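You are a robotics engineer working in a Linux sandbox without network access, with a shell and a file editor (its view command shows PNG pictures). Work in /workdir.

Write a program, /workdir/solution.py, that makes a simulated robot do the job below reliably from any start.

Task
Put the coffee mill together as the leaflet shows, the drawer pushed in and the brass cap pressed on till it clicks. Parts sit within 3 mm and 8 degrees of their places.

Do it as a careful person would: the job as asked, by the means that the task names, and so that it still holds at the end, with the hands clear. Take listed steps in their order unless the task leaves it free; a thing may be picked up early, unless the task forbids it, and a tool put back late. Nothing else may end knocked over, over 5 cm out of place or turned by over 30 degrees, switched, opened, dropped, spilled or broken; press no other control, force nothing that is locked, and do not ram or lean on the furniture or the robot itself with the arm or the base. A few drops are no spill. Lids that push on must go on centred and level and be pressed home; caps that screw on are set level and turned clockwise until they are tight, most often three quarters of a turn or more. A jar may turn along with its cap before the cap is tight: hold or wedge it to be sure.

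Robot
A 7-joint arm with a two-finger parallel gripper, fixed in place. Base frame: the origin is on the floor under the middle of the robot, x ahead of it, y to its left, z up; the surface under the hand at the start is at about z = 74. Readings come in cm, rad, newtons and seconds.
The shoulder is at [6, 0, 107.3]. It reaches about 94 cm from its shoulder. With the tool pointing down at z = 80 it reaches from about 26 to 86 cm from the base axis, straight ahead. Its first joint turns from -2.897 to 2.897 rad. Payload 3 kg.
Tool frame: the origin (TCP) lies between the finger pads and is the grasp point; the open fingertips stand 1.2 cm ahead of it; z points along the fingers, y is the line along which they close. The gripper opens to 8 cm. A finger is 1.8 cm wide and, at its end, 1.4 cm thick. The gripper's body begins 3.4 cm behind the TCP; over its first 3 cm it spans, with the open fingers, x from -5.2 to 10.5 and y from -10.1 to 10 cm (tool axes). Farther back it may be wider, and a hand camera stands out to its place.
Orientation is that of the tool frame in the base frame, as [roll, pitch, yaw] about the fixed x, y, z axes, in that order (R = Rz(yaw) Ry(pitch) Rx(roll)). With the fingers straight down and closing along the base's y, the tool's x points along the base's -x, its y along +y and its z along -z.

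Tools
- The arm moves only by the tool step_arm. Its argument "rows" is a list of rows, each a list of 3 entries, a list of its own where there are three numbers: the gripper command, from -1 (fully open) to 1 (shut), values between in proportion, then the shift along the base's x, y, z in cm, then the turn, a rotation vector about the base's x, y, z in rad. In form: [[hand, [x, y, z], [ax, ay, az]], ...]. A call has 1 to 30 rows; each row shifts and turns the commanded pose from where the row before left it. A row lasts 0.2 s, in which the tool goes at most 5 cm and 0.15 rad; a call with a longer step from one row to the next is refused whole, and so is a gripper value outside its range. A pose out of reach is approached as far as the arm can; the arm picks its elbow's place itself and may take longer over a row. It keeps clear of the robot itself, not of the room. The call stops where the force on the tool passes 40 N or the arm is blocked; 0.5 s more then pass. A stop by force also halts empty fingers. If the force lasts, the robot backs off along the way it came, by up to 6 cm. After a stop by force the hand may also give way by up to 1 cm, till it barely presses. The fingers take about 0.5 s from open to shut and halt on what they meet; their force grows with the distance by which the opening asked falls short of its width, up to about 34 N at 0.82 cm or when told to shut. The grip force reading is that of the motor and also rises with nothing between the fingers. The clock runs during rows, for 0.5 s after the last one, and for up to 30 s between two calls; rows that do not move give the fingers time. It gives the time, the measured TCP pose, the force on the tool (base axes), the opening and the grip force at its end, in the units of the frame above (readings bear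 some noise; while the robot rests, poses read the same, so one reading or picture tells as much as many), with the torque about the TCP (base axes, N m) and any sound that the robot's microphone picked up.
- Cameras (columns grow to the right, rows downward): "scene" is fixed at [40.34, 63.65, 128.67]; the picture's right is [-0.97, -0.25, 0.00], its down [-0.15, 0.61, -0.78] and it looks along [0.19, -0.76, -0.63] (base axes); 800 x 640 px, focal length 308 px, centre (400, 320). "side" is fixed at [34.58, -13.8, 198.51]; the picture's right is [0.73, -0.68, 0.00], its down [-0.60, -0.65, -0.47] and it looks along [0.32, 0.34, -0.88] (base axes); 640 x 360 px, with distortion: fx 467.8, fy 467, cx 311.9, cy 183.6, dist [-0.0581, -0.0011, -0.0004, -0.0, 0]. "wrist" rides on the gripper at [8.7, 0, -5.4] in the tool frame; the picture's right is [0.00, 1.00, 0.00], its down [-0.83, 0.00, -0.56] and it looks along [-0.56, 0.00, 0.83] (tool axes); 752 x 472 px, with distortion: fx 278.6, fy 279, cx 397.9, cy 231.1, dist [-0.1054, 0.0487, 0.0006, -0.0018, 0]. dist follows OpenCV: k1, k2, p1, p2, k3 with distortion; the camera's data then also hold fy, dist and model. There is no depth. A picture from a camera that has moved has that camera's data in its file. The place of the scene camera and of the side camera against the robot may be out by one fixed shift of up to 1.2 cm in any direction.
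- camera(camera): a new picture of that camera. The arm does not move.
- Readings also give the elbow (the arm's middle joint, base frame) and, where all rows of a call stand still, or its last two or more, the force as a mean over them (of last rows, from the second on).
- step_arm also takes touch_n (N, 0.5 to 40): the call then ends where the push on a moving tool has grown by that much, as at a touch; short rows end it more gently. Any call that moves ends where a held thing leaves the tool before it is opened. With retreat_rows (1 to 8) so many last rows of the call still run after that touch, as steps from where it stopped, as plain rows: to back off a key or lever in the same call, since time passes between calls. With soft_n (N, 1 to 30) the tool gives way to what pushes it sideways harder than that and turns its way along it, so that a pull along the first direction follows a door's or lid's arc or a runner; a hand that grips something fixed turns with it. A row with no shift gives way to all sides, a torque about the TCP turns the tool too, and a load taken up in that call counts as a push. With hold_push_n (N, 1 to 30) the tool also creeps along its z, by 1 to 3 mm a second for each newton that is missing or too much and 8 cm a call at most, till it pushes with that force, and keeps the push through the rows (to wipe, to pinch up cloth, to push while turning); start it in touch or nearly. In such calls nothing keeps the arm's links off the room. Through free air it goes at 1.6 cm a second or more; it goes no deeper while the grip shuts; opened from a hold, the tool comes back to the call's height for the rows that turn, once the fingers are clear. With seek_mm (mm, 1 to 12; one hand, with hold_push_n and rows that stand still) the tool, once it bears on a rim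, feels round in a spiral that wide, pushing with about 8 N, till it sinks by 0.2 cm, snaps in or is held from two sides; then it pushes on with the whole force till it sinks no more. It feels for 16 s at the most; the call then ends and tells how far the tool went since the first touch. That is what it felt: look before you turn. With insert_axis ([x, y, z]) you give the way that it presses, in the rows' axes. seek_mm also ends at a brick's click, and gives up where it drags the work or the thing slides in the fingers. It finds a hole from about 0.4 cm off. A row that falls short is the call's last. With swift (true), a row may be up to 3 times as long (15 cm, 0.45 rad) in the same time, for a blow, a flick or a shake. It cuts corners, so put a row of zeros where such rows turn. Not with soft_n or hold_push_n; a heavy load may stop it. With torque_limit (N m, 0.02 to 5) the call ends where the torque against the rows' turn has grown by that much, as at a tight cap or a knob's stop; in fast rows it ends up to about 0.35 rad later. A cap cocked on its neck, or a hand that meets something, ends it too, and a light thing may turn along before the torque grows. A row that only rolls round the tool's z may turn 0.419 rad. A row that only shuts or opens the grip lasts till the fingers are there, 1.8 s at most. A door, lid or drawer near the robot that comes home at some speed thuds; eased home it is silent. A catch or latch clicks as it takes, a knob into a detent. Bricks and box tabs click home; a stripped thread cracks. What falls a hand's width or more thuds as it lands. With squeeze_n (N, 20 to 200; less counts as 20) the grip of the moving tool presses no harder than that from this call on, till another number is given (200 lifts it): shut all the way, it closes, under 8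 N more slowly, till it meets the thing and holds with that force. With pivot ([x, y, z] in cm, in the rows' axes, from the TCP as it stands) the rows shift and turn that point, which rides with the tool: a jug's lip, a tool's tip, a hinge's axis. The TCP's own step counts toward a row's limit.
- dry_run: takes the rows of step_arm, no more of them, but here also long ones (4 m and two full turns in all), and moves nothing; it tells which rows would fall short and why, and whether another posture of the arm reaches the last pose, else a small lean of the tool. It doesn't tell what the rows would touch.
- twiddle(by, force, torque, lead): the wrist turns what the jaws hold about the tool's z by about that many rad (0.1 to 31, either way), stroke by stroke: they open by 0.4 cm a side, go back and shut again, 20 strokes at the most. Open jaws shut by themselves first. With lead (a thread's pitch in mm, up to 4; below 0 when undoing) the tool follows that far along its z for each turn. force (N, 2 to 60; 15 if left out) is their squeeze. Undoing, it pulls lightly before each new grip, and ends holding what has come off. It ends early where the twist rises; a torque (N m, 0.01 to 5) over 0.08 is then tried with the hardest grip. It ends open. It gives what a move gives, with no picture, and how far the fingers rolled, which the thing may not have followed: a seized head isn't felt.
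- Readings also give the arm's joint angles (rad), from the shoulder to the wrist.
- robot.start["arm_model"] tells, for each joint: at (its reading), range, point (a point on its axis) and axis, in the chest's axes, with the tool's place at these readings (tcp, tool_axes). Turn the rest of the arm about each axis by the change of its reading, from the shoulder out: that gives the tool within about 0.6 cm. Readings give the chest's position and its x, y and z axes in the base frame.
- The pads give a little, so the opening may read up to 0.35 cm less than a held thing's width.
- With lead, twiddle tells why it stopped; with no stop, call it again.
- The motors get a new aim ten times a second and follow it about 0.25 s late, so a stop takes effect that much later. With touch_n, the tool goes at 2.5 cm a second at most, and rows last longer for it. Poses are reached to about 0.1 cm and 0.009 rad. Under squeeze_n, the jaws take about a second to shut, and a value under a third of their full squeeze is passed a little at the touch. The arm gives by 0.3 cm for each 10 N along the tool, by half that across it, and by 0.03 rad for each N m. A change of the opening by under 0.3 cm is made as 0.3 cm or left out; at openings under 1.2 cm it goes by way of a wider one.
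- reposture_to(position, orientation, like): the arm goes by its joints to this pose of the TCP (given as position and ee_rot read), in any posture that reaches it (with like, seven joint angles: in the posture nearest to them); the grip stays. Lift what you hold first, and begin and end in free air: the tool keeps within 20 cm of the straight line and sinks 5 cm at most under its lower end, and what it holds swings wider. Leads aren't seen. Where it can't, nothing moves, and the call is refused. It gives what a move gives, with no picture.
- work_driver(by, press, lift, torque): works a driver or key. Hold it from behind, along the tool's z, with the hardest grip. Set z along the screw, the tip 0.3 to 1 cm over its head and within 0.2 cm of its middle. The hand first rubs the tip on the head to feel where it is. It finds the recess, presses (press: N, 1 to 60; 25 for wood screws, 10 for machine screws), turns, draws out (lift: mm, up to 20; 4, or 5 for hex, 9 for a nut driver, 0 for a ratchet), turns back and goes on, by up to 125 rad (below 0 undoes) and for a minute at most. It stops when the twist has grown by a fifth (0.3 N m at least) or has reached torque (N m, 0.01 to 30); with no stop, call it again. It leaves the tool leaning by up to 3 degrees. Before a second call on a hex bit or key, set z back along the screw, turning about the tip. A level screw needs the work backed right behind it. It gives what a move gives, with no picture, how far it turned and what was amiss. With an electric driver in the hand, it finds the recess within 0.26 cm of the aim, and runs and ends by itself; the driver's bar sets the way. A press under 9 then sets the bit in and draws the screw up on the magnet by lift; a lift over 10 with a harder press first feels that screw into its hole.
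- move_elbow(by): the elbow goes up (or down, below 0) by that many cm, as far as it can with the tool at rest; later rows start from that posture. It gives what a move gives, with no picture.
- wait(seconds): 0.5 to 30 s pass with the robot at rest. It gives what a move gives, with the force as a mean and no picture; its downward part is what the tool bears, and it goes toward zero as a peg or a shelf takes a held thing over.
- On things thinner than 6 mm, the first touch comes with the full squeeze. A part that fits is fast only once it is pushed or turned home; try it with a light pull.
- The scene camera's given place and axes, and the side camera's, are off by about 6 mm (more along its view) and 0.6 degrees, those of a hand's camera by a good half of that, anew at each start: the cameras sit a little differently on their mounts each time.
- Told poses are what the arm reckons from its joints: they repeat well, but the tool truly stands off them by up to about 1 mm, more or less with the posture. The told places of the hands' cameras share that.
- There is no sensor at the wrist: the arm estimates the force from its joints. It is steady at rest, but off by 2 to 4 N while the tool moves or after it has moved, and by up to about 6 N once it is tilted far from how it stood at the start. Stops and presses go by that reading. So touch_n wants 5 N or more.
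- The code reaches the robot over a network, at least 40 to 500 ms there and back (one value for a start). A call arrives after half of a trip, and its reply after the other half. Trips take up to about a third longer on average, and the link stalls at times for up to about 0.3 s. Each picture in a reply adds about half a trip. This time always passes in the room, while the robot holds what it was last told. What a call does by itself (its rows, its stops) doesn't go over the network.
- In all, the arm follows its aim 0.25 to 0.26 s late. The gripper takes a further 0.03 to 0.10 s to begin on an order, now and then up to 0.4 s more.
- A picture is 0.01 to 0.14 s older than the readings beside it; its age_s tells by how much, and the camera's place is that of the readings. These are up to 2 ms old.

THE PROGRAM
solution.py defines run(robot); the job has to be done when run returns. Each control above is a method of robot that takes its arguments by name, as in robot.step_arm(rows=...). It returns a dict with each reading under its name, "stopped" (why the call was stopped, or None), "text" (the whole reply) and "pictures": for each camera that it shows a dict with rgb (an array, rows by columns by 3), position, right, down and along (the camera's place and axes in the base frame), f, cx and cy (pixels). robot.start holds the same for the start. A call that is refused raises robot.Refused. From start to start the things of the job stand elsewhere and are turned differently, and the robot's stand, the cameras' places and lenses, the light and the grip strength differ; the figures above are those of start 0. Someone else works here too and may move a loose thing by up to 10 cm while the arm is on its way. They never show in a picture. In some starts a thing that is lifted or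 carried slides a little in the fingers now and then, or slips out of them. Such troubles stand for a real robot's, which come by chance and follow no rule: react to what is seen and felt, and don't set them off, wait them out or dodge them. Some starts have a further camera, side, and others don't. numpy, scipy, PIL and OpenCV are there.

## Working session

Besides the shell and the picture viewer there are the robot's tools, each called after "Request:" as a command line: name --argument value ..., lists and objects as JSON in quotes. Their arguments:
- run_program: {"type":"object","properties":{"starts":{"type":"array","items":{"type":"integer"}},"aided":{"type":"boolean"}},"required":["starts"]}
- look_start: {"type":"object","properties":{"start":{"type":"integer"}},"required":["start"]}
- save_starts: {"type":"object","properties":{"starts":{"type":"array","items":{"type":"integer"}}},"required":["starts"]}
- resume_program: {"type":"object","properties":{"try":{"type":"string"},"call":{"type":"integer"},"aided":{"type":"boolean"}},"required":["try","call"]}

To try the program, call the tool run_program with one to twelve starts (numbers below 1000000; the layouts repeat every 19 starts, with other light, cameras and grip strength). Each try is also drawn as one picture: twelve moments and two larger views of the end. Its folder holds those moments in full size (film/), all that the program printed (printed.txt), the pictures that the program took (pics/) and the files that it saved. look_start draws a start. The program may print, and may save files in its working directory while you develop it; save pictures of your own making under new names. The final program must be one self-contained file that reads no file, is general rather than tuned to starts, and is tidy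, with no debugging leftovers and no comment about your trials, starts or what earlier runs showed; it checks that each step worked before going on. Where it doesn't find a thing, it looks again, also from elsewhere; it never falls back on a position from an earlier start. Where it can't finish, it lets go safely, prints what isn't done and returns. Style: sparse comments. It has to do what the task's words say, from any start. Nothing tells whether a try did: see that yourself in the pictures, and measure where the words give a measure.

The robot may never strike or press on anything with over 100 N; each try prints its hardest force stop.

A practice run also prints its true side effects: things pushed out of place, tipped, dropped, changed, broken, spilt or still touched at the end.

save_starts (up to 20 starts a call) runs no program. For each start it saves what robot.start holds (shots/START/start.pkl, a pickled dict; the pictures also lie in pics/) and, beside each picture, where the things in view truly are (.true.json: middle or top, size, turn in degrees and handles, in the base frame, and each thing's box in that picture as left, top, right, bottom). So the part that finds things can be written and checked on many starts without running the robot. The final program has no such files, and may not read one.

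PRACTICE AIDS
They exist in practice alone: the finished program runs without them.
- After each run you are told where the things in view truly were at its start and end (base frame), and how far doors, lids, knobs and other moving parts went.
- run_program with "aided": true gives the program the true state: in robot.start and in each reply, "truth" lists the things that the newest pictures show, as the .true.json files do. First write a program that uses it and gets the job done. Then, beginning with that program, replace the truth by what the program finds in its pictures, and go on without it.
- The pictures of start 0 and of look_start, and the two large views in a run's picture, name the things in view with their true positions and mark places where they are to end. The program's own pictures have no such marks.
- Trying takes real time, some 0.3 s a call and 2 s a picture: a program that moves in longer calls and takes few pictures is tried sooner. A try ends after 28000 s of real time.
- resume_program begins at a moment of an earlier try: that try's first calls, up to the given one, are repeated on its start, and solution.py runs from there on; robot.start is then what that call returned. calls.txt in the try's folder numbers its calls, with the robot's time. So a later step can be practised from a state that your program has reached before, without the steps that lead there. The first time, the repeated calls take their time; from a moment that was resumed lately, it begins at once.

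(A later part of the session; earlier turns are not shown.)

```bash
cd /workdir && ls && wc -l src/*.py && cat mk.sh && cat src/1_geometry.py src/2_arm.py
```

```text
base.py
calls.py
dev.py
exp1.py
exp2.py
exp3.py
exp4.py
lib.py
m1.py
m2.py
m3.py
m4.py
meas.py
mill.pkl
mk.sh
mont.py
pics
proto.py
proto2.py
protolib.py
pv.py
refine.py
refmill.py
runs
shots
solution.py
src
src_018
start0
stops.py
summ.py
t1.py
t2.py
t3.py
t4.py
t5.py
t6.py
t7.py
t8.py
t9.py
tdet.py
tfol.py
tfol2.py
tleaf.py
tr.sh
ttip.py
v
  229 src/1_geometry.py
  178 src/2_arm.py
  272 src/3_vision.py
  294 src/4_plan.py
  141 src/5_scout.py
  214 src/6_job.py
 1328 total
cd /workdir; cat src/*.py "$@" dev.py > solution.py; python -c "import solution"
"""Assembles the coffee mill: drawer, ring burr, shaft, hopper, cover, collar, crank, cap.

Things are found by fitting their shapes to the wrist camera's pictures. Lengths are in cm,
poses are 4x4 matrices. The mill's frame lies on the table under its socket, x toward its back.
"""
import itertools
from dataclasses import dataclass

import cv2
import numpy as np
from numpy.linalg import inv, norm
from scipy.ndimage import maximum_filter1d
from scipy.spatial import ConvexHull
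from scipy.spatial.transform import Rotation

TABLE = 74.0
UP = np.array([0.0, 0.0, 1.0])
QUARTER = np.pi / 2


# Geometry

def shift(x=0.0, y=0.0, z=0.0):
    pose = np.eye(4)
    pose[:3, 3] = x, y, z
    return pose


def turn(x=0.0, y=0.0, z=0.0):
    pose = np.eye(4)
    pose[:3, :3] = cv2.Rodrigues(np.array([x, y, z], float))[0]
    return pose


def twist(six):
    return shift(*six[:3]) @ turn(*six[3:])


def apply(pose, points):
    return np.asarray(points) @ pose[:3, :3].T + pose[:3, 3]


def unit(vectors):
    return vectors / np.maximum(norm(vectors, axis=-1, keepdims=True), 1e-12)


def wrap(angle):
    return (angle + np.pi) % (2 * np.pi) - np.pi


def heading(vector):
    return np.arctan2(vector[1], vector[0])


def rotvec(pose):
    return Rotation.from_matrix(pose[:3, :3]).as_rotvec()


def swing(a, b):
    """The rotation vector that takes the unit vector a to b by the shortest way."""
    axis = np.cross(a, b)
    return unit(axis) * np.arctan2(norm(axis), a @ b)


def tilt(pose):
    return np.arccos(np.clip(pose[2, 2], -1, 1))


def grid(xs, ys, z=0.0):
    x, y = np.meshgrid(xs, ys, indexing="ij")
    return np.stack([x, y, np.full(x.shape, z)], -1)


# Shapes

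def lathe(profile, pose=np.eye(4), sides=40):
    profile = np.array(profile, float)
    angles = np.arange(sides) * 2 * np.pi / sides
    radius, height = profile[:, :1], profile[:, 1:]
    points = np.stack([radius * np.cos(angles), radius * np.sin(angles), height + 0 * angles], -1)
    a = np.arange((len(profile) - 1) * sides)
    b = a - a % sides + (a + 1) % sides
    faces = np.r_[np.c_[a, b, b + sides], np.c_[a, b + sides, a + sides]]
    return apply(pose, points.reshape(-1, 3)), faces


def hull(points):
    solid = ConvexHull(points)
    faces = solid.simplices.copy()
    a, b, c = solid.points[faces].swapaxes(0, 1)
    inward = (np.cross(b - a, c - a) * solid.equations[:, :3]).sum(1) < 0
    faces[inward] = faces[inward, ::-1]
    return solid.points, faces


def corners(xs, ys, zs):
    return np.array(list(itertools.product(xs, ys, zs)), float)


def block(xs, ys, zs, bevel=0.0):
    points = corners(xs, ys, zs)
    if bevel:
        inward = np.sign(points.mean(0) - points) * bevel
        points = np.vstack([points + inward * (1 - axis) for axis in np.eye(3)])
    return hull(points)


class Shape:
    """A triangle mesh made of pieces: (mesh, material, whether its creases show)."""

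    def __init__(self, *pieces, spacing=0.35):
        points, faces, materials, sharp = np.zeros((0, 3)), [], [], []
        for (vertices, triangles), material, creased in pieces:
            vertices, same = np.unique(vertices.round(5) + 0.0, axis=0, return_inverse=True)
            faces.append(same.ravel()[triangles] + len(points))
            points = np.vstack([points, vertices])
            materials += [material] * len(triangles)
            sharp += [creased] * len(triangles)
        faces = np.vstack(faces)
        a, b, c = points[faces].swapaxes(0, 1)
        normals = np.cross(b - a, c - a)
        area = norm(normals, axis=1) / 2
        real = area > 1e-9
        faces, area = faces[real], area[real]
        self.points, self.triangles, self.normals = points, points[faces], unit(normals[real])
        self.middle = (points.min(0) + points.max(0)) / 2
        self.radius = norm(points - self.middle, axis=1).max()

        sides = {}
        for index, face in enumerate(faces):
            for pair in itertools.combinations(sorted(face), 2):
                sides.setdefault(pair, []).append(index)
        self.edges = points[np.array(list(sides))]
        self.sides = np.array([(both[0], both[-1]) for both in sides.values()])
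        bent = self.normals[self.sides].prod(1).sum(1) < 0.85
        self.creases = bent & np.array(sharp)[real][self.sides[:, 0]]

        chance = np.random.default_rng(0)
        picked = chance.choice(len(faces), max(300, int(area.sum() / spacing**2)), p=area / area.sum())
        weights = chance.dirichlet(np.ones(3), len(picked))
        self.skin = (self.triangles[picked] * weights[..., None]).sum(1)
        self.skin_normals = self.normals[picked]
        self.skin_materials = np.array(materials)[real][picked]
        self.cloud = np.vstack([self.skin, points, self._along(self.edges[bent], spacing)[0]])

    @staticmethod
    def _along(edges, step):
        vectors = edges[:, 1] - edges[:, 0]
        ends = np.cumsum(norm(vectors, axis=1))
        at = np.arange(step / 2, ends[-1], step)
        which = np.searchsorted(ends, at)
        tangents = unit(vectors[which])
        return edges[which, 1] - tangents * (ends[which] - at)[:, None], tangents

    def _facing(self, eye):
        return ((eye - self.triangles[:, 0]) * self.normals).sum(1) > 0

    def hides(self, eye, points):
        rays = points - eye
        near = norm(np.cross(unit(rays), self.middle - eye), axis=1) < self.radius
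        if near.any():
            a, b, c = (self.triangles[self._facing(eye)] - eye).swapaxes(0, 1)
            u, v, w = (rays[near] @ np.cross(p, q).T for p, q in ((a, b), (b, c), (c, a)))
            before = (a * np.cross(b, c)).sum(1) > 0.998 * (u + v + w)
            near[near] = ((u <= 0) & (v <= 0) & (w <= 0) & before).any(1)
        return near

    def outline(self, eye, step):
        """Points and tangents on the silhouettes and creases seen from eye."""
        first, second = self._facing(eye)[self.sides].T
        points, tangents = self._along(self.edges[(first != second) | (self.creases & first)], step)
        seen = ~self.hides(eye, points)
        return points[seen], tangents[seen]


def bore(radius, top, pose=np.eye(4), sides=40):
    """The mouth of a hole, as a disc just proud of the face that it is in."""
    return lathe([(radius, top - 0.15), (radius, top + 0.002), (0, top + 0.002)], pose, sides), "", True


MILL = Shape(
    (block((-4.98, 5.58), (-5.58, 5.58), (5.22, 7.58)), "walnut", True),
    (block((-4.96, 5.16), (2.91, 5.16), (1.0, 5.4)), "walnut", False),
    (block((-4.96, 5.16), (-5.16, -2.91), (1.0, 5.4)), "walnut", False),
    (block((4.0, 5.17), (-5.0, 5.0), (0.8, 5.4)), "walnut", False),
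    (block((-8.48, 6.36), (-6.36, 6.36), (0.02, 1.0), 0.17), "walnut", False),
    (block((-1.2, 1.2), (-8.6, 8.6), (0.0, 0.24)), "brass", False),
    bore(2.04, 7.58),
)
DRAWER = Shape(
    (block((-0.73, 0.0), (-2.97, 2.97), (0.04, 4.14), 0.08), "oak", False),
    (block((-0.3, 8.6), (-2.77, 2.77), (0.0, 3.8)), "oak", True),
    (block((-0.3, 8.15), (-2.32, 2.32), (3.6, 3.802)), "oak", True),
    (lathe([(0.35, 0.5), (0.35, 1.83), (0.9, 1.83), (0.9, 2.4), (0.8, 2.5), (0, 2.5)],
           shift(z=2.23) @ turn(y=-QUARTER), 24), "brass", False),
)
RING = Shape((lathe([(0, 0), (1.99, 0), (1.99, 2.62), (0, 2.62)]), "iron", True), bore(1.42, 2.62))
SHAFT = Shape(
    (lathe([(0, 0), (1.22, 0), (1.22, 0.38), (0.55, 2.4), (0.4, 2.4), (0.4, 9.83), (0.3, 9.83),
            (0.3, 10.87), (0.18, 11.0), (0, 11.0)], sides=24), "steel", False),
)
HOPPER = Shape(
    (lathe([(2.06, 0), (2.47, 0), (2.47, 1.85), (2.79, 2.8), (2.96, 4.62), (2.75, 4.62), (2.06, 1.9),
            (2.06, 0)]), "brass", False),
    (lathe([(2.8, 4.618), (2.748, 4.618), (2.72, 4.52)]), "", True),
)
COVER = Shape(
    (lathe([(0, 0), (2.4, 0), (2.4, 0.56), (2.96, 0.56), (2.96, 0.99), (0, 0.99)]), "copper", False),
    (lathe([(1.2, 0.8), (1.2, 2.1), (0, 2.1)]), "copper", True),
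    bore(0.56, 2.1),
)
COLLAR = Shape((lathe([(0, 0.03), (1.6, 0.03), (1.6, 1.21), (0, 1.21)]), "black", True), bore(0.56, 1.21))
CRANK = Shape(
    (lathe([(0, 0), (1.0, 0), (1.0, 1.04), (0, 1.04)], sides=32), "steel", True),
    (block((0.5, 7.5), (-0.57, 0.57), (0.16, 0.4)), "steel", False),
    (lathe([(0.39, 0.3), (1.07, 1.76), (1.09, 2.71), (0.91, 3.0), (0, 3.0)], shift(6.8), 32), "beech", False),
    bore(0.41, 1.04, turn(z=QUARTER), 6),
)
CAP = Shape((lathe([(0, 0), (0.9, 0), (0.9, 1.41), (0.5, 1.82), (0, 1.82)], sides=32), "brass", True))
LEAFLET = Shape(
    (hull(apply(shift(z=1.35) @ turn(y=-np.pi / 3), corners((0, 29.7), (-21, 21), (-0.2, 0)))), "paper", False),
    spacing=1.0,
)
FINGER = Shape(
    (block((-0.9, 0.9), (0.0, 1.5), (-0.7, 1.2)), "", True),
    (hull(np.r_[corners((-0.9, 0.9), (0.8, 1.7), [-0.5]), corners((-1.2, 1.2), (0.3, 2.8), [-3.8])]), "", True),
)
PALM = Shape((block((-1.2, 1.2), (-10.3, 10.3), (-10.0, -3.4)), "", True))


# The arm

class Dropped(Exception):
    """The held part has left the fingers."""


class Failed(Exception):
    """A step did not work."""


def pointing(yaw, lean=0.0):
    """Fingers down with the camera looking along yaw; lean raises the camera's side."""
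    return turn(z=yaw) @ turn(y=np.pi + lean)


class Arm:
    def __init__(self, robot):
        self.robot = robot
        self.reading = robot.start
        self.grip = -1.0
        self.holding = False
        self.heard = []
        model = robot.start["arm_model"]
        points = np.array(model["point"] + [model["tcp"]]) + robot.start["chest position"]
        self.shoulder = points[1]
        self.upper, self.fore = norm(points[3] - points[1]), norm(points[5] - points[3])
        self.hand_length = (points[7] - points[5]) @ model["axis"][6]
        self.hand_offset = norm(np.cross(points[7] - points[5], model["axis"][6]))
        self.roll_range = model["range"][6]

    @property
    def pose(self):
        pose = shift(*self.reading["position"])
        pose[:3, :3] = Rotation.from_euler("xyz", self.reading["ee_rot"]).as_matrix()
        return pose

    @property
    def opening(self):
        return self.reading["opening"]

    @property
    def force(self):
        return np.array(self.reading.get("mean force", self.reading["contact_force"]))

    def bearing(self, point):
        return heading(point[:2] - self.shoulder[:2])

    def posture(self, pose):
        """Elbow, wrist, wrist bend and last joint's angle with the elbow up."""
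        along = pose[:3, 2]
        flange = pose[:3, 3] - self.hand_length * along
        wrist = flange - self.hand_offset * unit(flange - self.shoulder)
        for _ in range(5):
            span = wrist - self.shoulder
            length, out = norm(span), unit(span)
            ahead = min((length**2 + self.upper**2 - self.fore**2) / (2 * length), self.upper)
            elbow = self.shoulder + ahead * out + np.sqrt(self.upper**2 - ahead**2) * unit(UP - out[2] * out)
            forearm = unit(wrist - elbow)
            onward = forearm + 0.5 * unit(out * [1, 1, 0])
            side = unit(onward - (onward @ along) * along)
            side *= np.sign(np.cross(side, along) @ np.cross(UP, out)) or 1
            wrist = flange - self.hand_offset * side
        bend = np.arctan2(forearm @ side, forearm @ along)
        roll, easiest = np.arctan2(side @ pose[:3, 1], -side @ pose[:3, 0]), np.mean(self.roll_range)
        return elbow, wrist, bend, easiest + wrap(roll - easiest)

    def strain(self, pose):
        """Near 0 where the arm is at ease, 1 or more where it cannot go."""
        _, wrist, bend, roll = self.posture(pose)
        span = norm(wrist - self.shoulder)
        spare_roll = np.ptp(self.roll_range) / 2 - abs(roll - np.mean(self.roll_range))
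        spares = ((self.upper + self.fore - span) / 5, (span - 24) / 6,
                  (bend + 0.1) / 0.4, (spare_roll - 0.2) / 0.5)
        return max(0.0, 1 - min(spares))

    def within_reach(self, pose):
        """The pose, drawn along its bearing to where the arm is at ease."""
        easy = apply(shift(*self.shoulder) @ turn(z=self.bearing(pose[:3, 3])), [50, 0, 0])
        for _ in range(20):
            if self.strain(pose) > 0.6:
                pose = shift(*0.1 * (easy - pose[:3, 3])[:2]) @ pose
        return pose

    def _rows(self, rows, **options):
        for first in range(0, len(rows), 30):
            self.reading = self.robot.step_arm(rows=rows[first:first + 30], **options)
            stopped = self.reading["stopped"]
            if self.reading.get("heard"):
                self.heard.append(str(self.reading["heard"]))
            if self.holding and (self.opening < 0.2 or "left the tool" in (stopped or "")):
                self.holding = False
                raise Dropped
            if stopped or "out of reach" in self.reading["text"]:
                return False
        return True

    def split(self, pose):
        """The tool's lean as a rotation vector, and its yaw, counted the way the wrist can turn."""
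        lean = swing(-UP, pose[:3, 2])
        yaw = heading(-(turn(*-lean) @ pose)[:3, 0])
        easiest = self.bearing(pose[:3, 3]) - np.mean(self.roll_range)
        return np.r_[pose[:3, 3], lean, easiest + wrap(yaw - easiest)]

    def path(self, start, goal, step=3.5, spin=0.12):
        a, b = self.split(start), self.split(goal)
        count = int(np.ceil(max(1, norm((b - a)[:3]) / step, norm((b - a)[3:]) / spin)))
        while True:
            poses = [twist(v[:6]) @ pointing(v[6]) for v in np.linspace(a, b, count + 1)]
            if all(norm(rotvec(q @ inv(p))) < 0.145 for p, q in zip(poses, poses[1:])):
                return poses[1:]
            count += 1

    def move(self, *goals, step=3.5, spin=0.12, rest=0, **options):
        """Goes through the poses in straight lines; False if something stopped the tool."""
        poses = [self.pose]
        for goal in goals:
            poses += self.path(poses[-1], goal, step, spin)
        rows = [[self.grip, (b - a)[:3, 3].tolist(), rotvec(b @ inv(a)).tolist()]
                for a, b in zip(poses, poses[1:])]
        return self._rows(rows + self._still(rest), **options)

    def travel(self, *goals, step=3.5, spin=0.12):
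        """A move through free air, in stages between which the elbow is brought back up."""
        poses = [self.pose]
        for goal in goals:
            poses += self.path(poses[-1], goal, step, spin)
        for stage in np.array_split(poses[1:], np.ceil(len(poses) / 14)):
            if not self.move(*stage, step=5.0, spin=0.145):
                self.raise_elbow()
                if self.reading["stopped"] or not self.move(stage[-1], step=step, spin=spin):
                    return False
            self.raise_elbow()
        return True

    def raise_elbow(self):
        if norm(self.posture(self.pose)[0] - self.reading["elbow"]) > 9:
            self.reading = self.robot.move_elbow(by=20)

    def face(self, bearing):
        """Swings round to a bearing; if the robot's own mast is in the way, passes inside it."""
        def at(angle, reach, height):
            return shift(*self.shoulder) @ turn(z=angle) @ shift(reach, 0, height) @ pointing(0)

        goal = at(bearing, 50, 3)
        try:
            self.reading = self.robot.reposture_to(
                position=goal[:3, 3].tolist(), orientation=Rotation.from_matrix(goal[:3, :3]).as_euler("xyz").tolist(),
                like=[bearing, 0, 0, 2.1, 0, 1.1, 0])
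        except self.robot.Refused:
            start = self.bearing(self.pose[:3, 3])
            aside = np.clip(start + 0.9 * np.sign(start - bearing), -3.1, 3.1)
            away = [at(angle, 45, 5) for angle in np.linspace(start, aside, 3)[1:]]
            overhead = [at(angle, 12, 38) for angle in np.linspace(aside, bearing, 4)]
            self.travel(*away, *overhead, goal)

    def _still(self, count):
        return [[self.grip, [0, 0, 0], [0, 0, 0]]] * count

    def rest(self):
        self._rows(self._still(2))

    def settle(self, goal):
        """Takes out the error that a longer move leaves."""
        for _ in range(3):
            if norm((goal - self.pose)[:3, 3]) < 0.035 and norm(rotvec(goal @ inv(self.pose))) < 0.005:
                break
            self.move(goal, step=1.0)

    def open(self, width):
        self.holding = False
        self.grip = float(np.clip(1 - width / 4, -1, 1))
        self.rest()

    def shut(self):
        self.grip = 1.0
        self._rows(self._still(3))
```

```bash
cd /workdir && cat src/3_vision.py
```

```text
# Pictures

# Middle and half range of log green, log red/green and log green/blue, relative to the table's.
COLOURS = {
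    "copper": ((-0.9, 0.72, 0.8), (1.2, 0.33, 0.8)),
    "oak": ((-0.95, 0.28, 0.65), (1.25, 0.17, 0.8)),
    "brass": ((-0.6, 0.2, 1.3), (0.95, 0.17, 0.85)),
    "beech": ((-0.6, 0.2, 0.5), (0.7, 0.1, 0.45)),
    "iron": ((-1.15, 0.0, 0.1), (0.7, 0.12, 0.4)),
    "black": ((-1.9, 0.03, 0.05), (1.0, 0.17, 0.45)),
    "paper": ((0.2, -0.04, -0.14), (0.55, 0.06, 0.105)),
    "table": ((-0.2, 0.0, 0.02), (0.6, 0.045, 0.075)),
}
ON_TABLE = (1, 1, 0, 0, 0, 0.2)


def sample(image, pixels, mode=cv2.INTER_LINEAR):
    flat = pixels.reshape(-1, pixels.shape[-2], 2).astype(np.float32)
    return cv2.remap(image, flat, None, mode).reshape(pixels.shape[:-1] + image.shape[2:])


def blur(image, sigma):
    return cv2.GaussianBlur(image.astype(np.float32), (0, 0), sigma)


def peaks(scores, points, apart, count):
    """The best of the points, no two of them closer than apart."""
    scores, points = scores.ravel().copy(), points.reshape(-1, 3)
    for _ in range(count):
        best = scores.argmax()
        if scores[best] <= 0:
            return
        yield scores[best], points[best]
        scores[norm(points - points[best], axis=1) < apart] = 0


def camera_pose(picture):
    pose = shift(*picture["position"])
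    pose[:3, :3] = Rotation.from_matrix(np.array([picture["right"], picture["down"], picture["along"]]).T).as_matrix()
    return pose


class View:
    def __init__(self, picture, mount=np.eye(4), tool=None, opening=0.0):
        self.image = blur(picture["rgb"], 0.6)
        self.size = np.array(self.image.shape[1::-1])
        self.focal = np.array([picture["f"], picture.get("fy", picture["f"])])
        self.centre = np.array([picture["cx"], picture["cy"]])
        self.distortion = picture.get("dist", np.zeros(5))
        self.told = camera_pose(picture)
        self.pose = self.told @ mount
        self.tool = tool
        self.hand = [] if tool is None else [(PALM, tool)] + [
            (FINGER, tool @ turn(z=side) @ shift(y=opening / 2)) for side in (0, np.pi)]

    @property
    def eye(self):
        return self.pose[:3, 3]

    def project(self, points, correction=np.eye(4)):
        local = apply(inv(self.pose @ correction), points)
        x, y = np.moveaxis(local[..., :2] / np.maximum(local[..., 2:], 1e-3), -1, 0).clip(-3, 3)
        k1, k2, p1, p2, k3 = self.distortion
        r = x * x + y * y
        gain = 1 + r * (k1 + r * (k2 + r * k3))
        bent = [x * gain + 2 * p1 * x * y + p2 * (r + 2 * x * x),
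                y * gain + 2 * p2 * x * y + p1 * (r + 2 * y * y)]
        return np.stack(bent, -1) * self.focal + self.centre

    def sees(self, points, others):
        pixels = self.project(points)
        seen = ((pixels > 4) & (pixels < self.size - 5)).all(1)
        for shape, pose in self.hand + others:
            back = inv(pose)
            seen &= ~shape.hides(apply(back, self.eye), apply(back, points))
        return seen

    def uncovered(self, others):
        """1 where neither the hand nor one of the others shows."""
        mask = np.ones(self.image.shape[:2], np.float32)
        for shape, pose in self.hand + others:
            points = apply(pose, shape.cloud)
            points = points[unit(points - self.eye) @ self.pose[:3, 2] > 0.4]
            if len(points) > 2:
                cv2.fillConvexPoly(mask, cv2.convexHull(self.project(points).astype(np.int32)), 0)
        return cv2.erode(mask, np.ones((7, 7)))

    def balance(self, table_points, others):
        """Rates each pixel for each material, by its colour against the table's."""
        red, green, blue = np.moveaxis(np.log(self.image + 8), -1, 0)
        colour = np.dstack([green, red - green, green - blue])
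        pixels = self.project(table_points)
        bare = sample(self.uncovered(others), pixels) > 0.99
        colour -= np.median(sample(colour, pixels)[bare] if bare.sum() > 50 else colour.reshape(-1, 3), 0)
        self.likeness = {name: np.exp(-np.square(np.square((colour - np.float32(middle)) / np.float32(half))).sum(2))
                         for name, (middle, half) in COLOURS.items()}
        around = np.log(cv2.medianBlur(self.image[..., 1].astype(np.uint8), 61) + np.float32(8))
        grey = (abs(colour[..., 1]) < 0.12) & (abs(colour[..., 2]) < 0.35)
        self.likeness["steel"] = np.clip(abs(green - around) / 0.3 - 0.2, 0, 1) * grey
        for glinting in ("steel", "iron"):
            self.likeness[glinting] = np.maximum(self.likeness[glinting], self.likeness["paper"])

    def outline(self, shape, pose, others, spacing=2.5):
        """A shape's visible edge points, in its own frame, and their normals in the picture."""
        eye = apply(inv(pose), self.eye)
        points, tangents = shape.outline(eye, spacing * norm(eye - shape.middle) / self.focal[0])
        seen = self.sees(apply(pose, points), others)
        points, tangents = points[seen], tangents[seen]
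        along = unit(self.project(apply(pose, points + 0.01 * tangents)) - self.project(apply(pose, points)))
        return points, along[:, ::-1] * [1, -1]

    def edges_near(self, pixels, normals, reach):
        """Offset along each normal to the likeliest edge, and that edge's contrast."""
        steps = np.arange(-reach - 1, reach + 1.01, 0.25)
        profile = sample(self.image, pixels[:, None] + normals[:, None] * steps[:, None], cv2.INTER_CUBIC)
        slope = norm(profile[:, 4:] - profile[:, :-4], axis=2) / np.sqrt(3)
        before, here, after, steps = slope[:, :-2], slope[:, 1:-1], slope[:, 2:], steps[3:-3]
        merit = ((here >= before) & (here > after)) * np.sqrt(here) * np.exp(-0.8 * (steps / reach)**2)
        best = np.arange(len(pixels)), merit.argmax(1)
        fine = 0.125 * (before - after)[best] / np.minimum((before - 2 * here + after)[best], -1e-6)
        return steps[best[1]] + fine.clip(-0.25, 0.25), here[best] * (merit[best] > 0)


def fit(shape, pose, views, spread, others=(), reach=0.3, frame=None):
    """Moves a shape until its edges lie on the pictures' edges, which are sought up to reach away.

    spread is how far each of x, y, z and the three turns may be off, in frame; six more
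    numbers free the camera's mounting too. Gives the pose and the mounting's correction.
    """
    frame = shift(*apply(pose, shape.middle)) if frame is None else frame
    local = inv(frame) @ pose
    spread = np.r_[spread, np.zeros(12 - len(spread))]
    axes = np.diag(spread)[spread > 0]

    def unpack(x):
        numbers = x @ axes
        return frame @ twist(numbers[:6]) @ local, twist(numbers[6:])

    def misses(x):
        moved, correction = unpack(x)
        return np.concatenate([((view.project(apply(moved, points), correction) - found) * normals).sum(1)
                               for view, points, normals, found in matches])

    x = np.zeros(len(axes))
    for share in (1, 0.7, 0.4, 0.2, 0):
        moved, correction = unpack(x)
        matches, trust, spans = [], [], []
        for view in views:
            points, normals = view.outline(shape, moved, list(others))
            if len(points):
                span = min(1.5 + share * reach * view.focal[0] / norm(view.eye - frame[:3, 3]), 16)
                pixels = view.project(apply(moved, points), correction)
                offset, contrast = view.edges_near(pixels, normals, span)
                matches.append((view, points, normals, pixels + normals * offset[:, None]))
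                trust += list(np.clip((contrast - 2) / 10, 0, 1))
                spans += [span] * len(points)
        if not matches:
            break
        jacobian = np.array([misses(x + nudge) for nudge in 1e-3 * np.eye(len(x))]).T
        jacobian = (jacobian - misses(x)[:, None]) / 1e-3
        for scale in (0.6, 0.4, 0.25, 0.25):
            miss = misses(x)
            weighted = jacobian.T * trust / (1 + (miss / spans / scale)**2)
            x = x - np.linalg.solve(weighted @ jacobian + np.eye(len(x)), weighted @ miss + x)
    return unpack(x)


def agreement(shape, pose, views, others=(), within=1.0):
    """The share of a shape's visible edges that the pictures show."""
    hits = [np.zeros(5)]
    for view in views:
        points, normals = view.outline(shape, pose, list(others))
        if len(points):
            offset, contrast = view.edges_near(view.project(apply(pose, points)), normals, 3 * within)
            hits.append((abs(offset) < within) & (contrast > 3))
    return np.concatenate(hits).mean()


def best_of(rated):
    return max(rated, key=lambda found: found[0], default=(0.0, None))


def best_fit(shape, starts, views, spread, others, frame=None):
    """Of the fits from several starting poses, the one that the views bear out best: (agreement, pose)."""
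    fits = [fit(shape, start, views, spread, others, reach, frame)[0] for start in starts for reach in (0.15, 0.4)]
    return best_of((agreement(shape, pose, views, others), pose) for pose in fits)


def colour_match(points, materials, offsets, views, masks):
    """How well the pictures show these materials at these points, for each offset of them."""
    materials = np.broadcast_to(materials, len(points))
    match = np.ones(len(offsets))
    for material in set(materials) - {""}:
        chosen = points[materials == material]
        votes, seen = 0, 0.15 * len(chosen) * len(views)**0.5
        for view, mask in zip(views, masks):
            pixels = view.project(offsets[:, None] + chosen)
            weight = sample(mask, pixels)
            votes += (weight * sample(view.likeness[material], pixels)).sum(1)
            seen += weight.sum(1)
        match *= (votes / seen)**(len(chosen) / (materials != "").sum())
    return match


def rating(shape, pose, views, others):
    masks = [view.uncovered(others) for view in views]
    colour = colour_match(apply(pose, shape.skin[:200]), shape.skin_materials[:200], np.zeros((1, 3)), views, masks)
    return colour[0] * agreement(shape, pose, views, others)


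def plan_view(material, area, views, masks):
    return colour_match(np.zeros((1, 3)), material, area.reshape(-1, 3), views, masks).reshape(area.shape[:2])


def search(shape, poses, area, allowed, views, others):
    """The best rated way for the shape to lie in one of the poses on a grid of places: (rating, pose)."""
    masks = [view.uncovered(others) for view in views]
    taken = sum(plan_view(material, area + 0.7 * UP, views, masks) for material in set(shape.skin_materials) - {""})
    places = area[allowed & (cv2.dilate(blur(taken, 1), np.ones((7, 7))) > 0.3)]
    guesses = []
    for pose in poses if len(places) else []:
        scores = colour_match(apply(pose, shape.skin[:60]), shape.skin_materials[:60], places, views, masks)
        guesses += [(score, shift(*place) @ pose) for score, place in peaks(scores, places, 2.5, 8)]
    guesses = sorted(guesses, key=lambda guess: -guess[0])[:8 + len(poses) // 4]
    fitted = [fit(shape, pose, views, ON_TABLE, others, reach)[0]
              for score, pose in guesses if score > 0.5 * guesses[0][0] for reach in (0.9, 0.35)]
    return best_of((rating(shape, pose, views, others), pose) for pose in fitted)


def table_top(area, views, others):
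    """Which points of the grid lie on the table."""
    bare = plan_view("table", area, views, [view.uncovered(others) for view in views])
    _, labels, sizes, _ = cv2.connectedComponentsWithStats((blur(bare, 2) > 0.4).astype(np.uint8))
    points = cv2.findNonZero((labels == 1 + sizes[1:, cv2.CC_STAT_AREA].argmax()).astype(np.uint8))
    top = cv2.fillConvexPoly(np.zeros(bare.shape, np.uint8), cv2.convexHull(points), 1)
    return cv2.erode(top, np.ones((17, 17))) > 0


def find_leaflet(mill, views):
    """Looks behind the mill for the lower edge of a white board."""
    others = [(MILL, mill)]
    masks = [view.uncovered(others) for view in views]
    places = apply(mill, grid(np.arange(10, 32.0), np.arange(-24, 24.0)).reshape(-1, 3))
    inside = grid([0.4], np.arange(-20, 21.0), 2.0).reshape(-1, 3)
    outside = np.r_[inside - [1.4, 0, 0.7], corners([1.0] * 5, (-22.5, 22.5), [3.0])]
    guesses = []
    for yaw in heading(mill[:, 0]) + np.arange(-0.3, 0.31, 0.04):
        white, around = (colour_match(apply(turn(z=yaw), points), "paper", places, views, masks)
                         for points in (inside, outside))
        guesses.append(((white - around).max(), shift(*places[(white - around).argmax()]) @ turn(z=yaw)))
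    return fit(LEAFLET, max(guesses, key=lambda guess: guess[0])[1], views, ON_TABLE, others, 1.0)[0]


def mill_candidates(view):
    """Places where a brown top with a dark socket stands on a light table."""
    points = grid(np.arange(-50, 100, 0.5), np.arange(-100, 100, 0.5), TABLE + 7.6)
    red, green, blue = np.moveaxis(np.log(sample(view.image, view.project(points)) + 6), -1, 0)
    brown = (red - green > 0.15) & (red - green < 0.9) & (red - blue > 0.25) & (green < 4.9)

    def around(image, inner, outer):
        offsets = np.arange(-outer, outer + 0.1, 0.5)
        radius = np.hypot(*np.meshgrid(offsets, offsets))
        kernel = (radius >= inner) & (radius <= outer)
        return cv2.filter2D(image.astype(np.float32), -1, kernel / kernel.sum())

    socket = np.clip(around(red, 2.5, 4.5) - around(red, 0, 1.5), 0, 2)
    table = around((green > 4.4) & ~brown, 12, 16)
    within_reach = abs(norm(points[..., :2], axis=-1) - 62) < 30
    scores = around(brown, 2.5, 5)**3 * socket * table * within_reach
    return [(score, point - 7.6 * UP) for score, point in peaks(scores, points, 8, 3)]
```

```bash
cd /workdir && cat src/4_plan.py
```

```text
# The parts, and ways to handle them

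@dataclass(eq=False)
class Part:
    name: str
    shape: Shape
    seat: np.ndarray    # its place, in the mill's frame
    entry: float        # how far above its seat it first meets the mill
    floor: float        # the fingertips stay above this height on it
    waist: float        # the middle of the pads stays above this one
    falls: tuple        # the angles, in degrees, by which it can lie tipped over
    round: bool = True

    def __str__(self):
        return self.name


@dataclass
class Grasp:
    tool: np.ndarray    # in the part's frame
    width: float
    aside: float        # the jaws come down this far to one side and draw the part to their middle
    risk: float

    @property
    def opening(self):
        return min(8.0, self.width + 1.6 + 2 * abs(self.aside))

    def at(self, pose):
        return pose @ self.tool @ shift(y=self.aside)


PARTS = drawer, ring, shaft, hopper, cover, collar, crank, cap = (
    Part("drawer", DRAWER, shift(-5.1, 0, 1), 0.0, 2.45, 2.0, (90, -90), round=False),
    Part("ring burr", RING, shift(z=6.1), 1.5, 1.65, 1.3, (90,)),
    Part("burr shaft", SHAFT, shift(z=6.1), 2.6, 0.0, 7.87, (94.7,)),
    Part("hopper", HOPPER, shift(z=7.6), 1.1, 2.8, 2.0, (83.9, 180)),
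    Part("cover", COVER, shift(z=11.6), 5.5, 1.12, 0.5, (90, 180)),
    Part("collar", COLLAR, shift(z=13.7), 3.4, 0.17, 0.6, (90,)),
    Part("crank", CRANK, shift(z=14.9) @ turn(z=-QUARTER), 2.2, 0.13, 0.5, (90, -90), round=False),
    Part("cap", CAP, shift(z=16.15), 0.95, 0.2, 0.8, (90, 180)),
)
KNOB = 6.8
DRAWER_RUN = 5.1
DRAWER_LANE = np.array([((-27, -3, 3), (-5, 3, 30)), ((-17.5, -6, 0), (-5, 6, 30)), ((-19, -10.5, 6), (-3, 10.5, 30))])

FINGERTIP = 1.23
HAND = np.array([
    ((-2.0, -10.3, -5.5), (2.0, 10.3, -3.35)),
    ((-2.6, -10.3, -8.0), (2.6, 10.3, -5.5)),
    ((-3.2, -10.3, -13.0), (3.2, 10.3, -8.0)),
    ((-3.7, -9.0, -15.6), (3.7, 0.0, -11.0)),
    ((-5.25, -1.7, -8.4), (0.0, 1.7, -4.55)),
    ((0.0, -0.6, -10.2), (8.5, 0.6, -6.9)),
    ((7.3, -1.3, -8.4), (8.8, 1.3, -5.55)),
    ((8.8, -1.3, -8.4), (11.1, 1.3, -4.95)),
])
WRIST_RADIUS, FOREARM_RADIUS = 4.9, 6.5
CLEARANCE = 2.0
LEANS = np.radians([0, 8, -8, 16, -16, 23, -23, -30, 32, 42, 52])
YAWS = np.radians(np.arange(0, 360, 15))
EASY = 3.5


def hand_boxes(opening):
    half = opening / 2
    finger = np.array([((-0.9, half, -1.2), (0.9, half + 1.7, FINGERTIP)), ((-1.2, half, -3.4), (1.2, half + 2.8, -1.2))])
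    return np.r_[HAND, finger, np.sort(finger * [1, -1, 1], axis=1)]


def bounds(points):
    return np.array([[points.min(0), points.max(0)]])


def lowest(pose, boxes):
    return pose[2, 3] + (boxes * pose[2, :3]).min(1).sum(1).min()


def gap(boxes, points):
    if not len(points):
        return np.inf
    beyond = np.maximum(boxes[:, None, 0] - points, points - boxes[:, None, 1]).clip(0)
    return np.sqrt(np.square(beyond).sum(2).min())


def upright(pose):
    return tilt(pose) < 0.2


def lean_of(tool):
    return tilt(tool @ pointing(0))


def lying(part, angle=0.0):
    """The part tipped by that angle, resting on the plane z = 0 with its middle over the origin."""
    tipped = turn(y=angle) if part.round else turn(x=angle)
    x, y, _ = apply(tipped, part.shape.middle)
    return shift(-x, -y, -apply(tipped, part.shape.points)[:, 2].min()) @ tipped


def holds(part, pose, makeshift):
    """Where the fingers can close level on the part: (how far along it, floor, the hand's yaws)."""
    round_axis = YAWS if abs(pose[2, 2]) > 0.98 else heading(pose[:3, 2]) + np.array([0, np.pi])
    lengthwise = heading(pose[:3, 0]) + np.array([0, np.pi])
    if part is drawer:
        return [(along, part.floor, lengthwise) for along in (2.8, 6.5)[:1 + makeshift]]
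    if part is crank:
        return [(0.0, part.floor, lengthwise)] * bool(upright(pose)) + [(KNOB, 1.4, round_axis)] * makeshift
    return [(0.0, part.floor, round_axis)]


def grasps(part, pose, makeshift):
    """Ways to take the part where it lies. The makeshift ones do for moving it about, not for fitting it."""
    bottom = apply(pose, part.shape.points)[:, 2].min()
    for along, floor, yaws in holds(part, pose, makeshift):
        for ahead, lean, yaw in itertools.product((0, 0.45, -0.45) if makeshift else [0], LEANS, yaws):
            hand = pointing(yaw, lean)
            tips = apply(hand, [(-0.9, 0, FINGERTIP), (0.9, 0, FINGERTIP)])
            shallow = max(0, abs(ahead) - 1.2 * abs(lean))
            point = apply(pose, [along, 0, max(part.waist, floor + shallow - (tips @ pose[:3, 2]).min())])
            point[2] = max(point[2], bottom + 0.12 - tips[:, 2].min())
            tool = inv(pose) @ shift(*point + apply(turn(z=yaw), [ahead, 0, 0])) @ hand
            x, y, z = (local := apply(inv(tool), part.shape.cloud)).T
            between = y[(abs(x) < 0.9) & (z < FINGERTIP)]
            if len(between) and gap(HAND[:1], local[z < -2]) > 0.1 and gap(HAND[1:], local[z < -4]) > 0.5:
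                width = 2 * abs(between).max()
                yield Grasp(tool, width, 0.0, 2 * abs(ahead))
                if makeshift and part in (ring, cover, collar, cap) and not ahead:
                    yield from (Grasp(tool, width, side * (3.4 - width / 2), 2.0) for side in (1, -1))


class Bench:
    """What stands where, as far as the pictures have shown, and how the hand gets at it."""

    def __init__(self, arm, mill, leaflet):
        self.arm, self.mill, self.leaflet = arm, mill, leaflet
        self.poses = {}
        self.fitted = []

    def things(self, *without):
        return [(MILL, self.mill), (LEAFLET, self.leaflet)] + [
            (part.shape, pose) for part, pose in self.poses.items() if part not in without]

    def loose(self):
        return [part for part in self.poses if part not in self.fitted]

    def points(self, part):
        return apply(self.poses[part], part.shape.cloud)

    def cloud(self, *without):
        points = np.vstack([apply(pose, shape.cloud) for shape, pose in self.things(*without)])
        return points[np.unique((points / 0.5).round(), axis=0, return_index=True)[1]]

    def room(self, tool, boxes, cloud):
        """How far boxes on the tool and the forearm are from the points, and the hand from the table."""
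        local = apply(inv(tool), cloud)
        nearby = ((local > boxes.min((0, 1)) - 3) & (local < boxes.max((0, 1)) + 3)).all(1)
        gaps = [gap(boxes, local[nearby]), lowest(tool, HAND) - TABLE]
        elbow, wrist, _, _ = self.arm.posture(tool)
        for ends, radius in ((apply(tool, [(0, 0, -13), (0, 0, -27)]), WRIST_RADIUS), ((wrist, elbow), FOREARM_RADIUS)):
            axis = np.linspace(*ends, 8)
            high = cloud[cloud[:, 2] > axis[:, 2].min() - radius - 3]
            gaps += [gap(np.stack([axis, axis], 1), high) - radius, axis[:, 2].min() - radius - TABLE]
        return min(gaps)

    def cost(self, tool, opening, cloud):
        boxes = hand_boxes(opening)
        strain = max(self.arm.strain(tool), self.arm.strain(shift(z=8) @ tool))
        room = self.room(tool, boxes, cloud[cloud[:, 2] > lowest(tool, boxes)]) if strain < 1 else 0
        return 3 * strain**2 + 1.5 / min(room, 3) + lean_of(tool) if room > 0.45 else np.inf

    def picks(self, part, cloud, makeshift):
        pose = self.poses[part]
        for grasp in grasps(part, pose, makeshift):
            cost = grasp.risk + self.cost(grasp.at(pose), grasp.opening, cloud)
            if cost < np.inf:
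                yield cost, grasp

    def plan(self, part, picks, targets):
        """The easiest way to take the part to one of the targets: (grasp, target), or None."""
        cloud = self.cloud(part)
        least, best, known = np.inf, None, {}
        for first, grasp in sorted(picks, key=lambda pick: pick[0]):
            here = grasp.at(self.poses[part])
            yaw = self.arm.split(here)[-1]
            for target in targets if first + 0.5 < least else []:
                there = target @ grasp.tool
                total = first + 0.1 * abs(yaw - self.arm.bearing(here[:3, 3])) + 0.25 * abs(self.arm.split(there)[-1] - yaw)
                if total + 0.5 + lean_of(there) < least:
                    key = tuple(there.round(2).flat)
                    if key not in known:
                        known[key] = self.cost(there, grasp.width + 1.2, cloud)
                    if total + known[key] < least:
                        least, best = total + known[key], (grasp, target)
        return best

    def seats(self, part):
        """The poses in which the part is let go at the mill."""
        if part is drawer:
            return [self.mill @ shift(-DRAWER_RUN) @ part.seat]
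        return [self.mill @ part.seat @ turn(z=yaw) for yaw in (YAWS if part.round else [0])]

    def in_lane(self, points):
        return drawer not in self.fitted and gap(DRAWER_LANE, apply(inv(self.mill), points)) < 1.0

    def free_spots(self, part, near, angle=0.0):
        """Poses on the table near that pose, tipped by angle, with room around them."""
        cloud = self.cloud(part)
        footprint = bounds(apply(lying(part), np.r_[part.shape.points, part.shape.points + 20 * UP]))
        spots = []
        for place in grid(np.arange(-24, 1, 3.0), np.arange(-33, 34, 3.0)).reshape(-1, 3):
            pose = self.mill @ shift(*place) @ turn(*rotvec(part.seat))
            if norm(place) > 17 and not self.in_lane(apply(pose @ lying(part), part.shape.cloud)):
                room = gap(footprint, apply(inv(pose), cloud))
                way = norm((pose - near)[:2, 3]) + norm(place)
                spots += [(way - 6 * min(room, 7), pose)] * int(room > 2.5)
        spots.sort(key=lambda spot: spot[0])
        yaws = YAWS[::2] if part.round or angle else [0]
        return [pose @ turn(z=yaw) @ lying(part, angle) for _, pose in spots[:5] for yaw in yaws]

    def set_aside(self, part):
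        """A plan that takes the part into the open and stands it as nearly upright as one grasp can."""
        pose = self.poses[part]
        picks = list(self.picks(part, self.cloud(part), True))
        for angle in np.arange(0, tilt(pose) + 0.01, 0.2) if picks else []:
            plan = self.plan(part, picks, self.free_spots(part, pose, angle if part.round or pose[2, 1] > 0 else -angle))
            if plan:
                return plan

    def resting_place(self, part, held):
        """Where to set down the part that the hand holds in that way."""
        cloud, now = self.cloud(), self.arm.pose
        tools = [shift(*spot[:2, 3]) @ level for spot in self.free_spots(part, now)
                 for level in [twist([0, 0, 0, *share * swing((now @ held)[:3, 2], UP)]) @ turn(*rotvec(now))
                               for share in (1, 0.5, 0)]]
        tools = [shift(z=self.mill[2, 3] - apply(tool @ held, part.shape.points)[:, 2].min()) @ tool for tool in tools]
        return min(tools, key=lambda tool: self.cost(tool, self.arm.opening + 1.2, cloud) + 5 * tilt(tool @ held)) @ held

    def blockers(self, part):
        """Loose parts that keep the hand from this one."""
        def away(other):
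            return gap(bounds(self.points(part)), self.points(other))

        near = sorted((other for other in self.loose() if other is not part and away(other) < 13), key=away)
        for count in range(1, len(near) + 1):
            if any(self.picks(part, self.cloud(part, *near[:count]), True)):
                return near[:count][::-1]
        return []

    def next_move(self, part):
        """What to take next so as to get the part fitted: (part, grasp, target, whether that fits it)."""
        built = np.vstack([self.cloud(*PARTS)] + [apply(self.mill @ each.seat, each.shape.cloud) for each in PARTS])
        hindering = [other for other in self.loose() if other is not part and (
            self.in_lane(self.points(other)) or all(cost > EASY for cost, _ in self.picks(other, built, False)))]
        for wanted in hindering + [part]:
            plan = wanted is part and self.plan(part, self.picks(part, self.cloud(part), False), self.seats(part))
            if plan:
                return part, *plan, True
            plan = self.set_aside(wanted)
            if plan:
                return wanted, *plan, False
            for blocker in self.blockers(wanted):
                plan = self.set_aside(blocker)
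                if plan:
                    return blocker, *plan, False
        raise Failed(f"the hand cannot get at the {part}")

    def lifted(self, tool, boxes, cloud):
        while self.room(tool, boxes, cloud) < CLEARANCE or lowest(tool, boxes) < TABLE + CLEARANCE:
            tool = shift(z=1.0) @ tool
        return tool

    def route(self, goal, boxes, level=TABLE):
        """Tool poses that lead up, across at level or as much higher as is needed, and down to the goal."""
        start, cloud = self.arm.pose, self.cloud()
        level = max(level, min(start[2, 3], goal[2, 3]))
        way = [shift(z=level - tool[2, 3]) @ tool for tool in [start] + self.arm.path(start, goal, step=2.5)]
        lifts = maximum_filter1d([self.lifted(tool, boxes, cloud)[2, 3] - level for tool in way], 3)
        lifts = np.minimum(np.maximum.accumulate(lifts), np.maximum.accumulate(lifts[::-1])[::-1])
        return [shift(z=lift) @ tool for lift, tool in zip(lifts, way)] + [goal]

    def go(self, goal, load=None):
        """Takes the tool to the goal; load is the points of what it holds, in its frame."""
        boxes = hand_boxes(self.arm.opening)
        route = self.route(goal, boxes, TABLE + 15) if load is None else self.route(goal, np.r_[boxes, bounds(load)])
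        if not self.arm.travel(*route):
            raise Failed("the arm was stopped on its way")

    def viewpoint(self, point, height, yaw):
        """A free pose within reach from which the hand's camera sees the point."""
        tool = shift(*point[:2], TABLE + height) @ pointing(self.arm.bearing(point) + yaw)
        return self.lifted(self.arm.within_reach(tool), hand_boxes(8), self.cloud())
```

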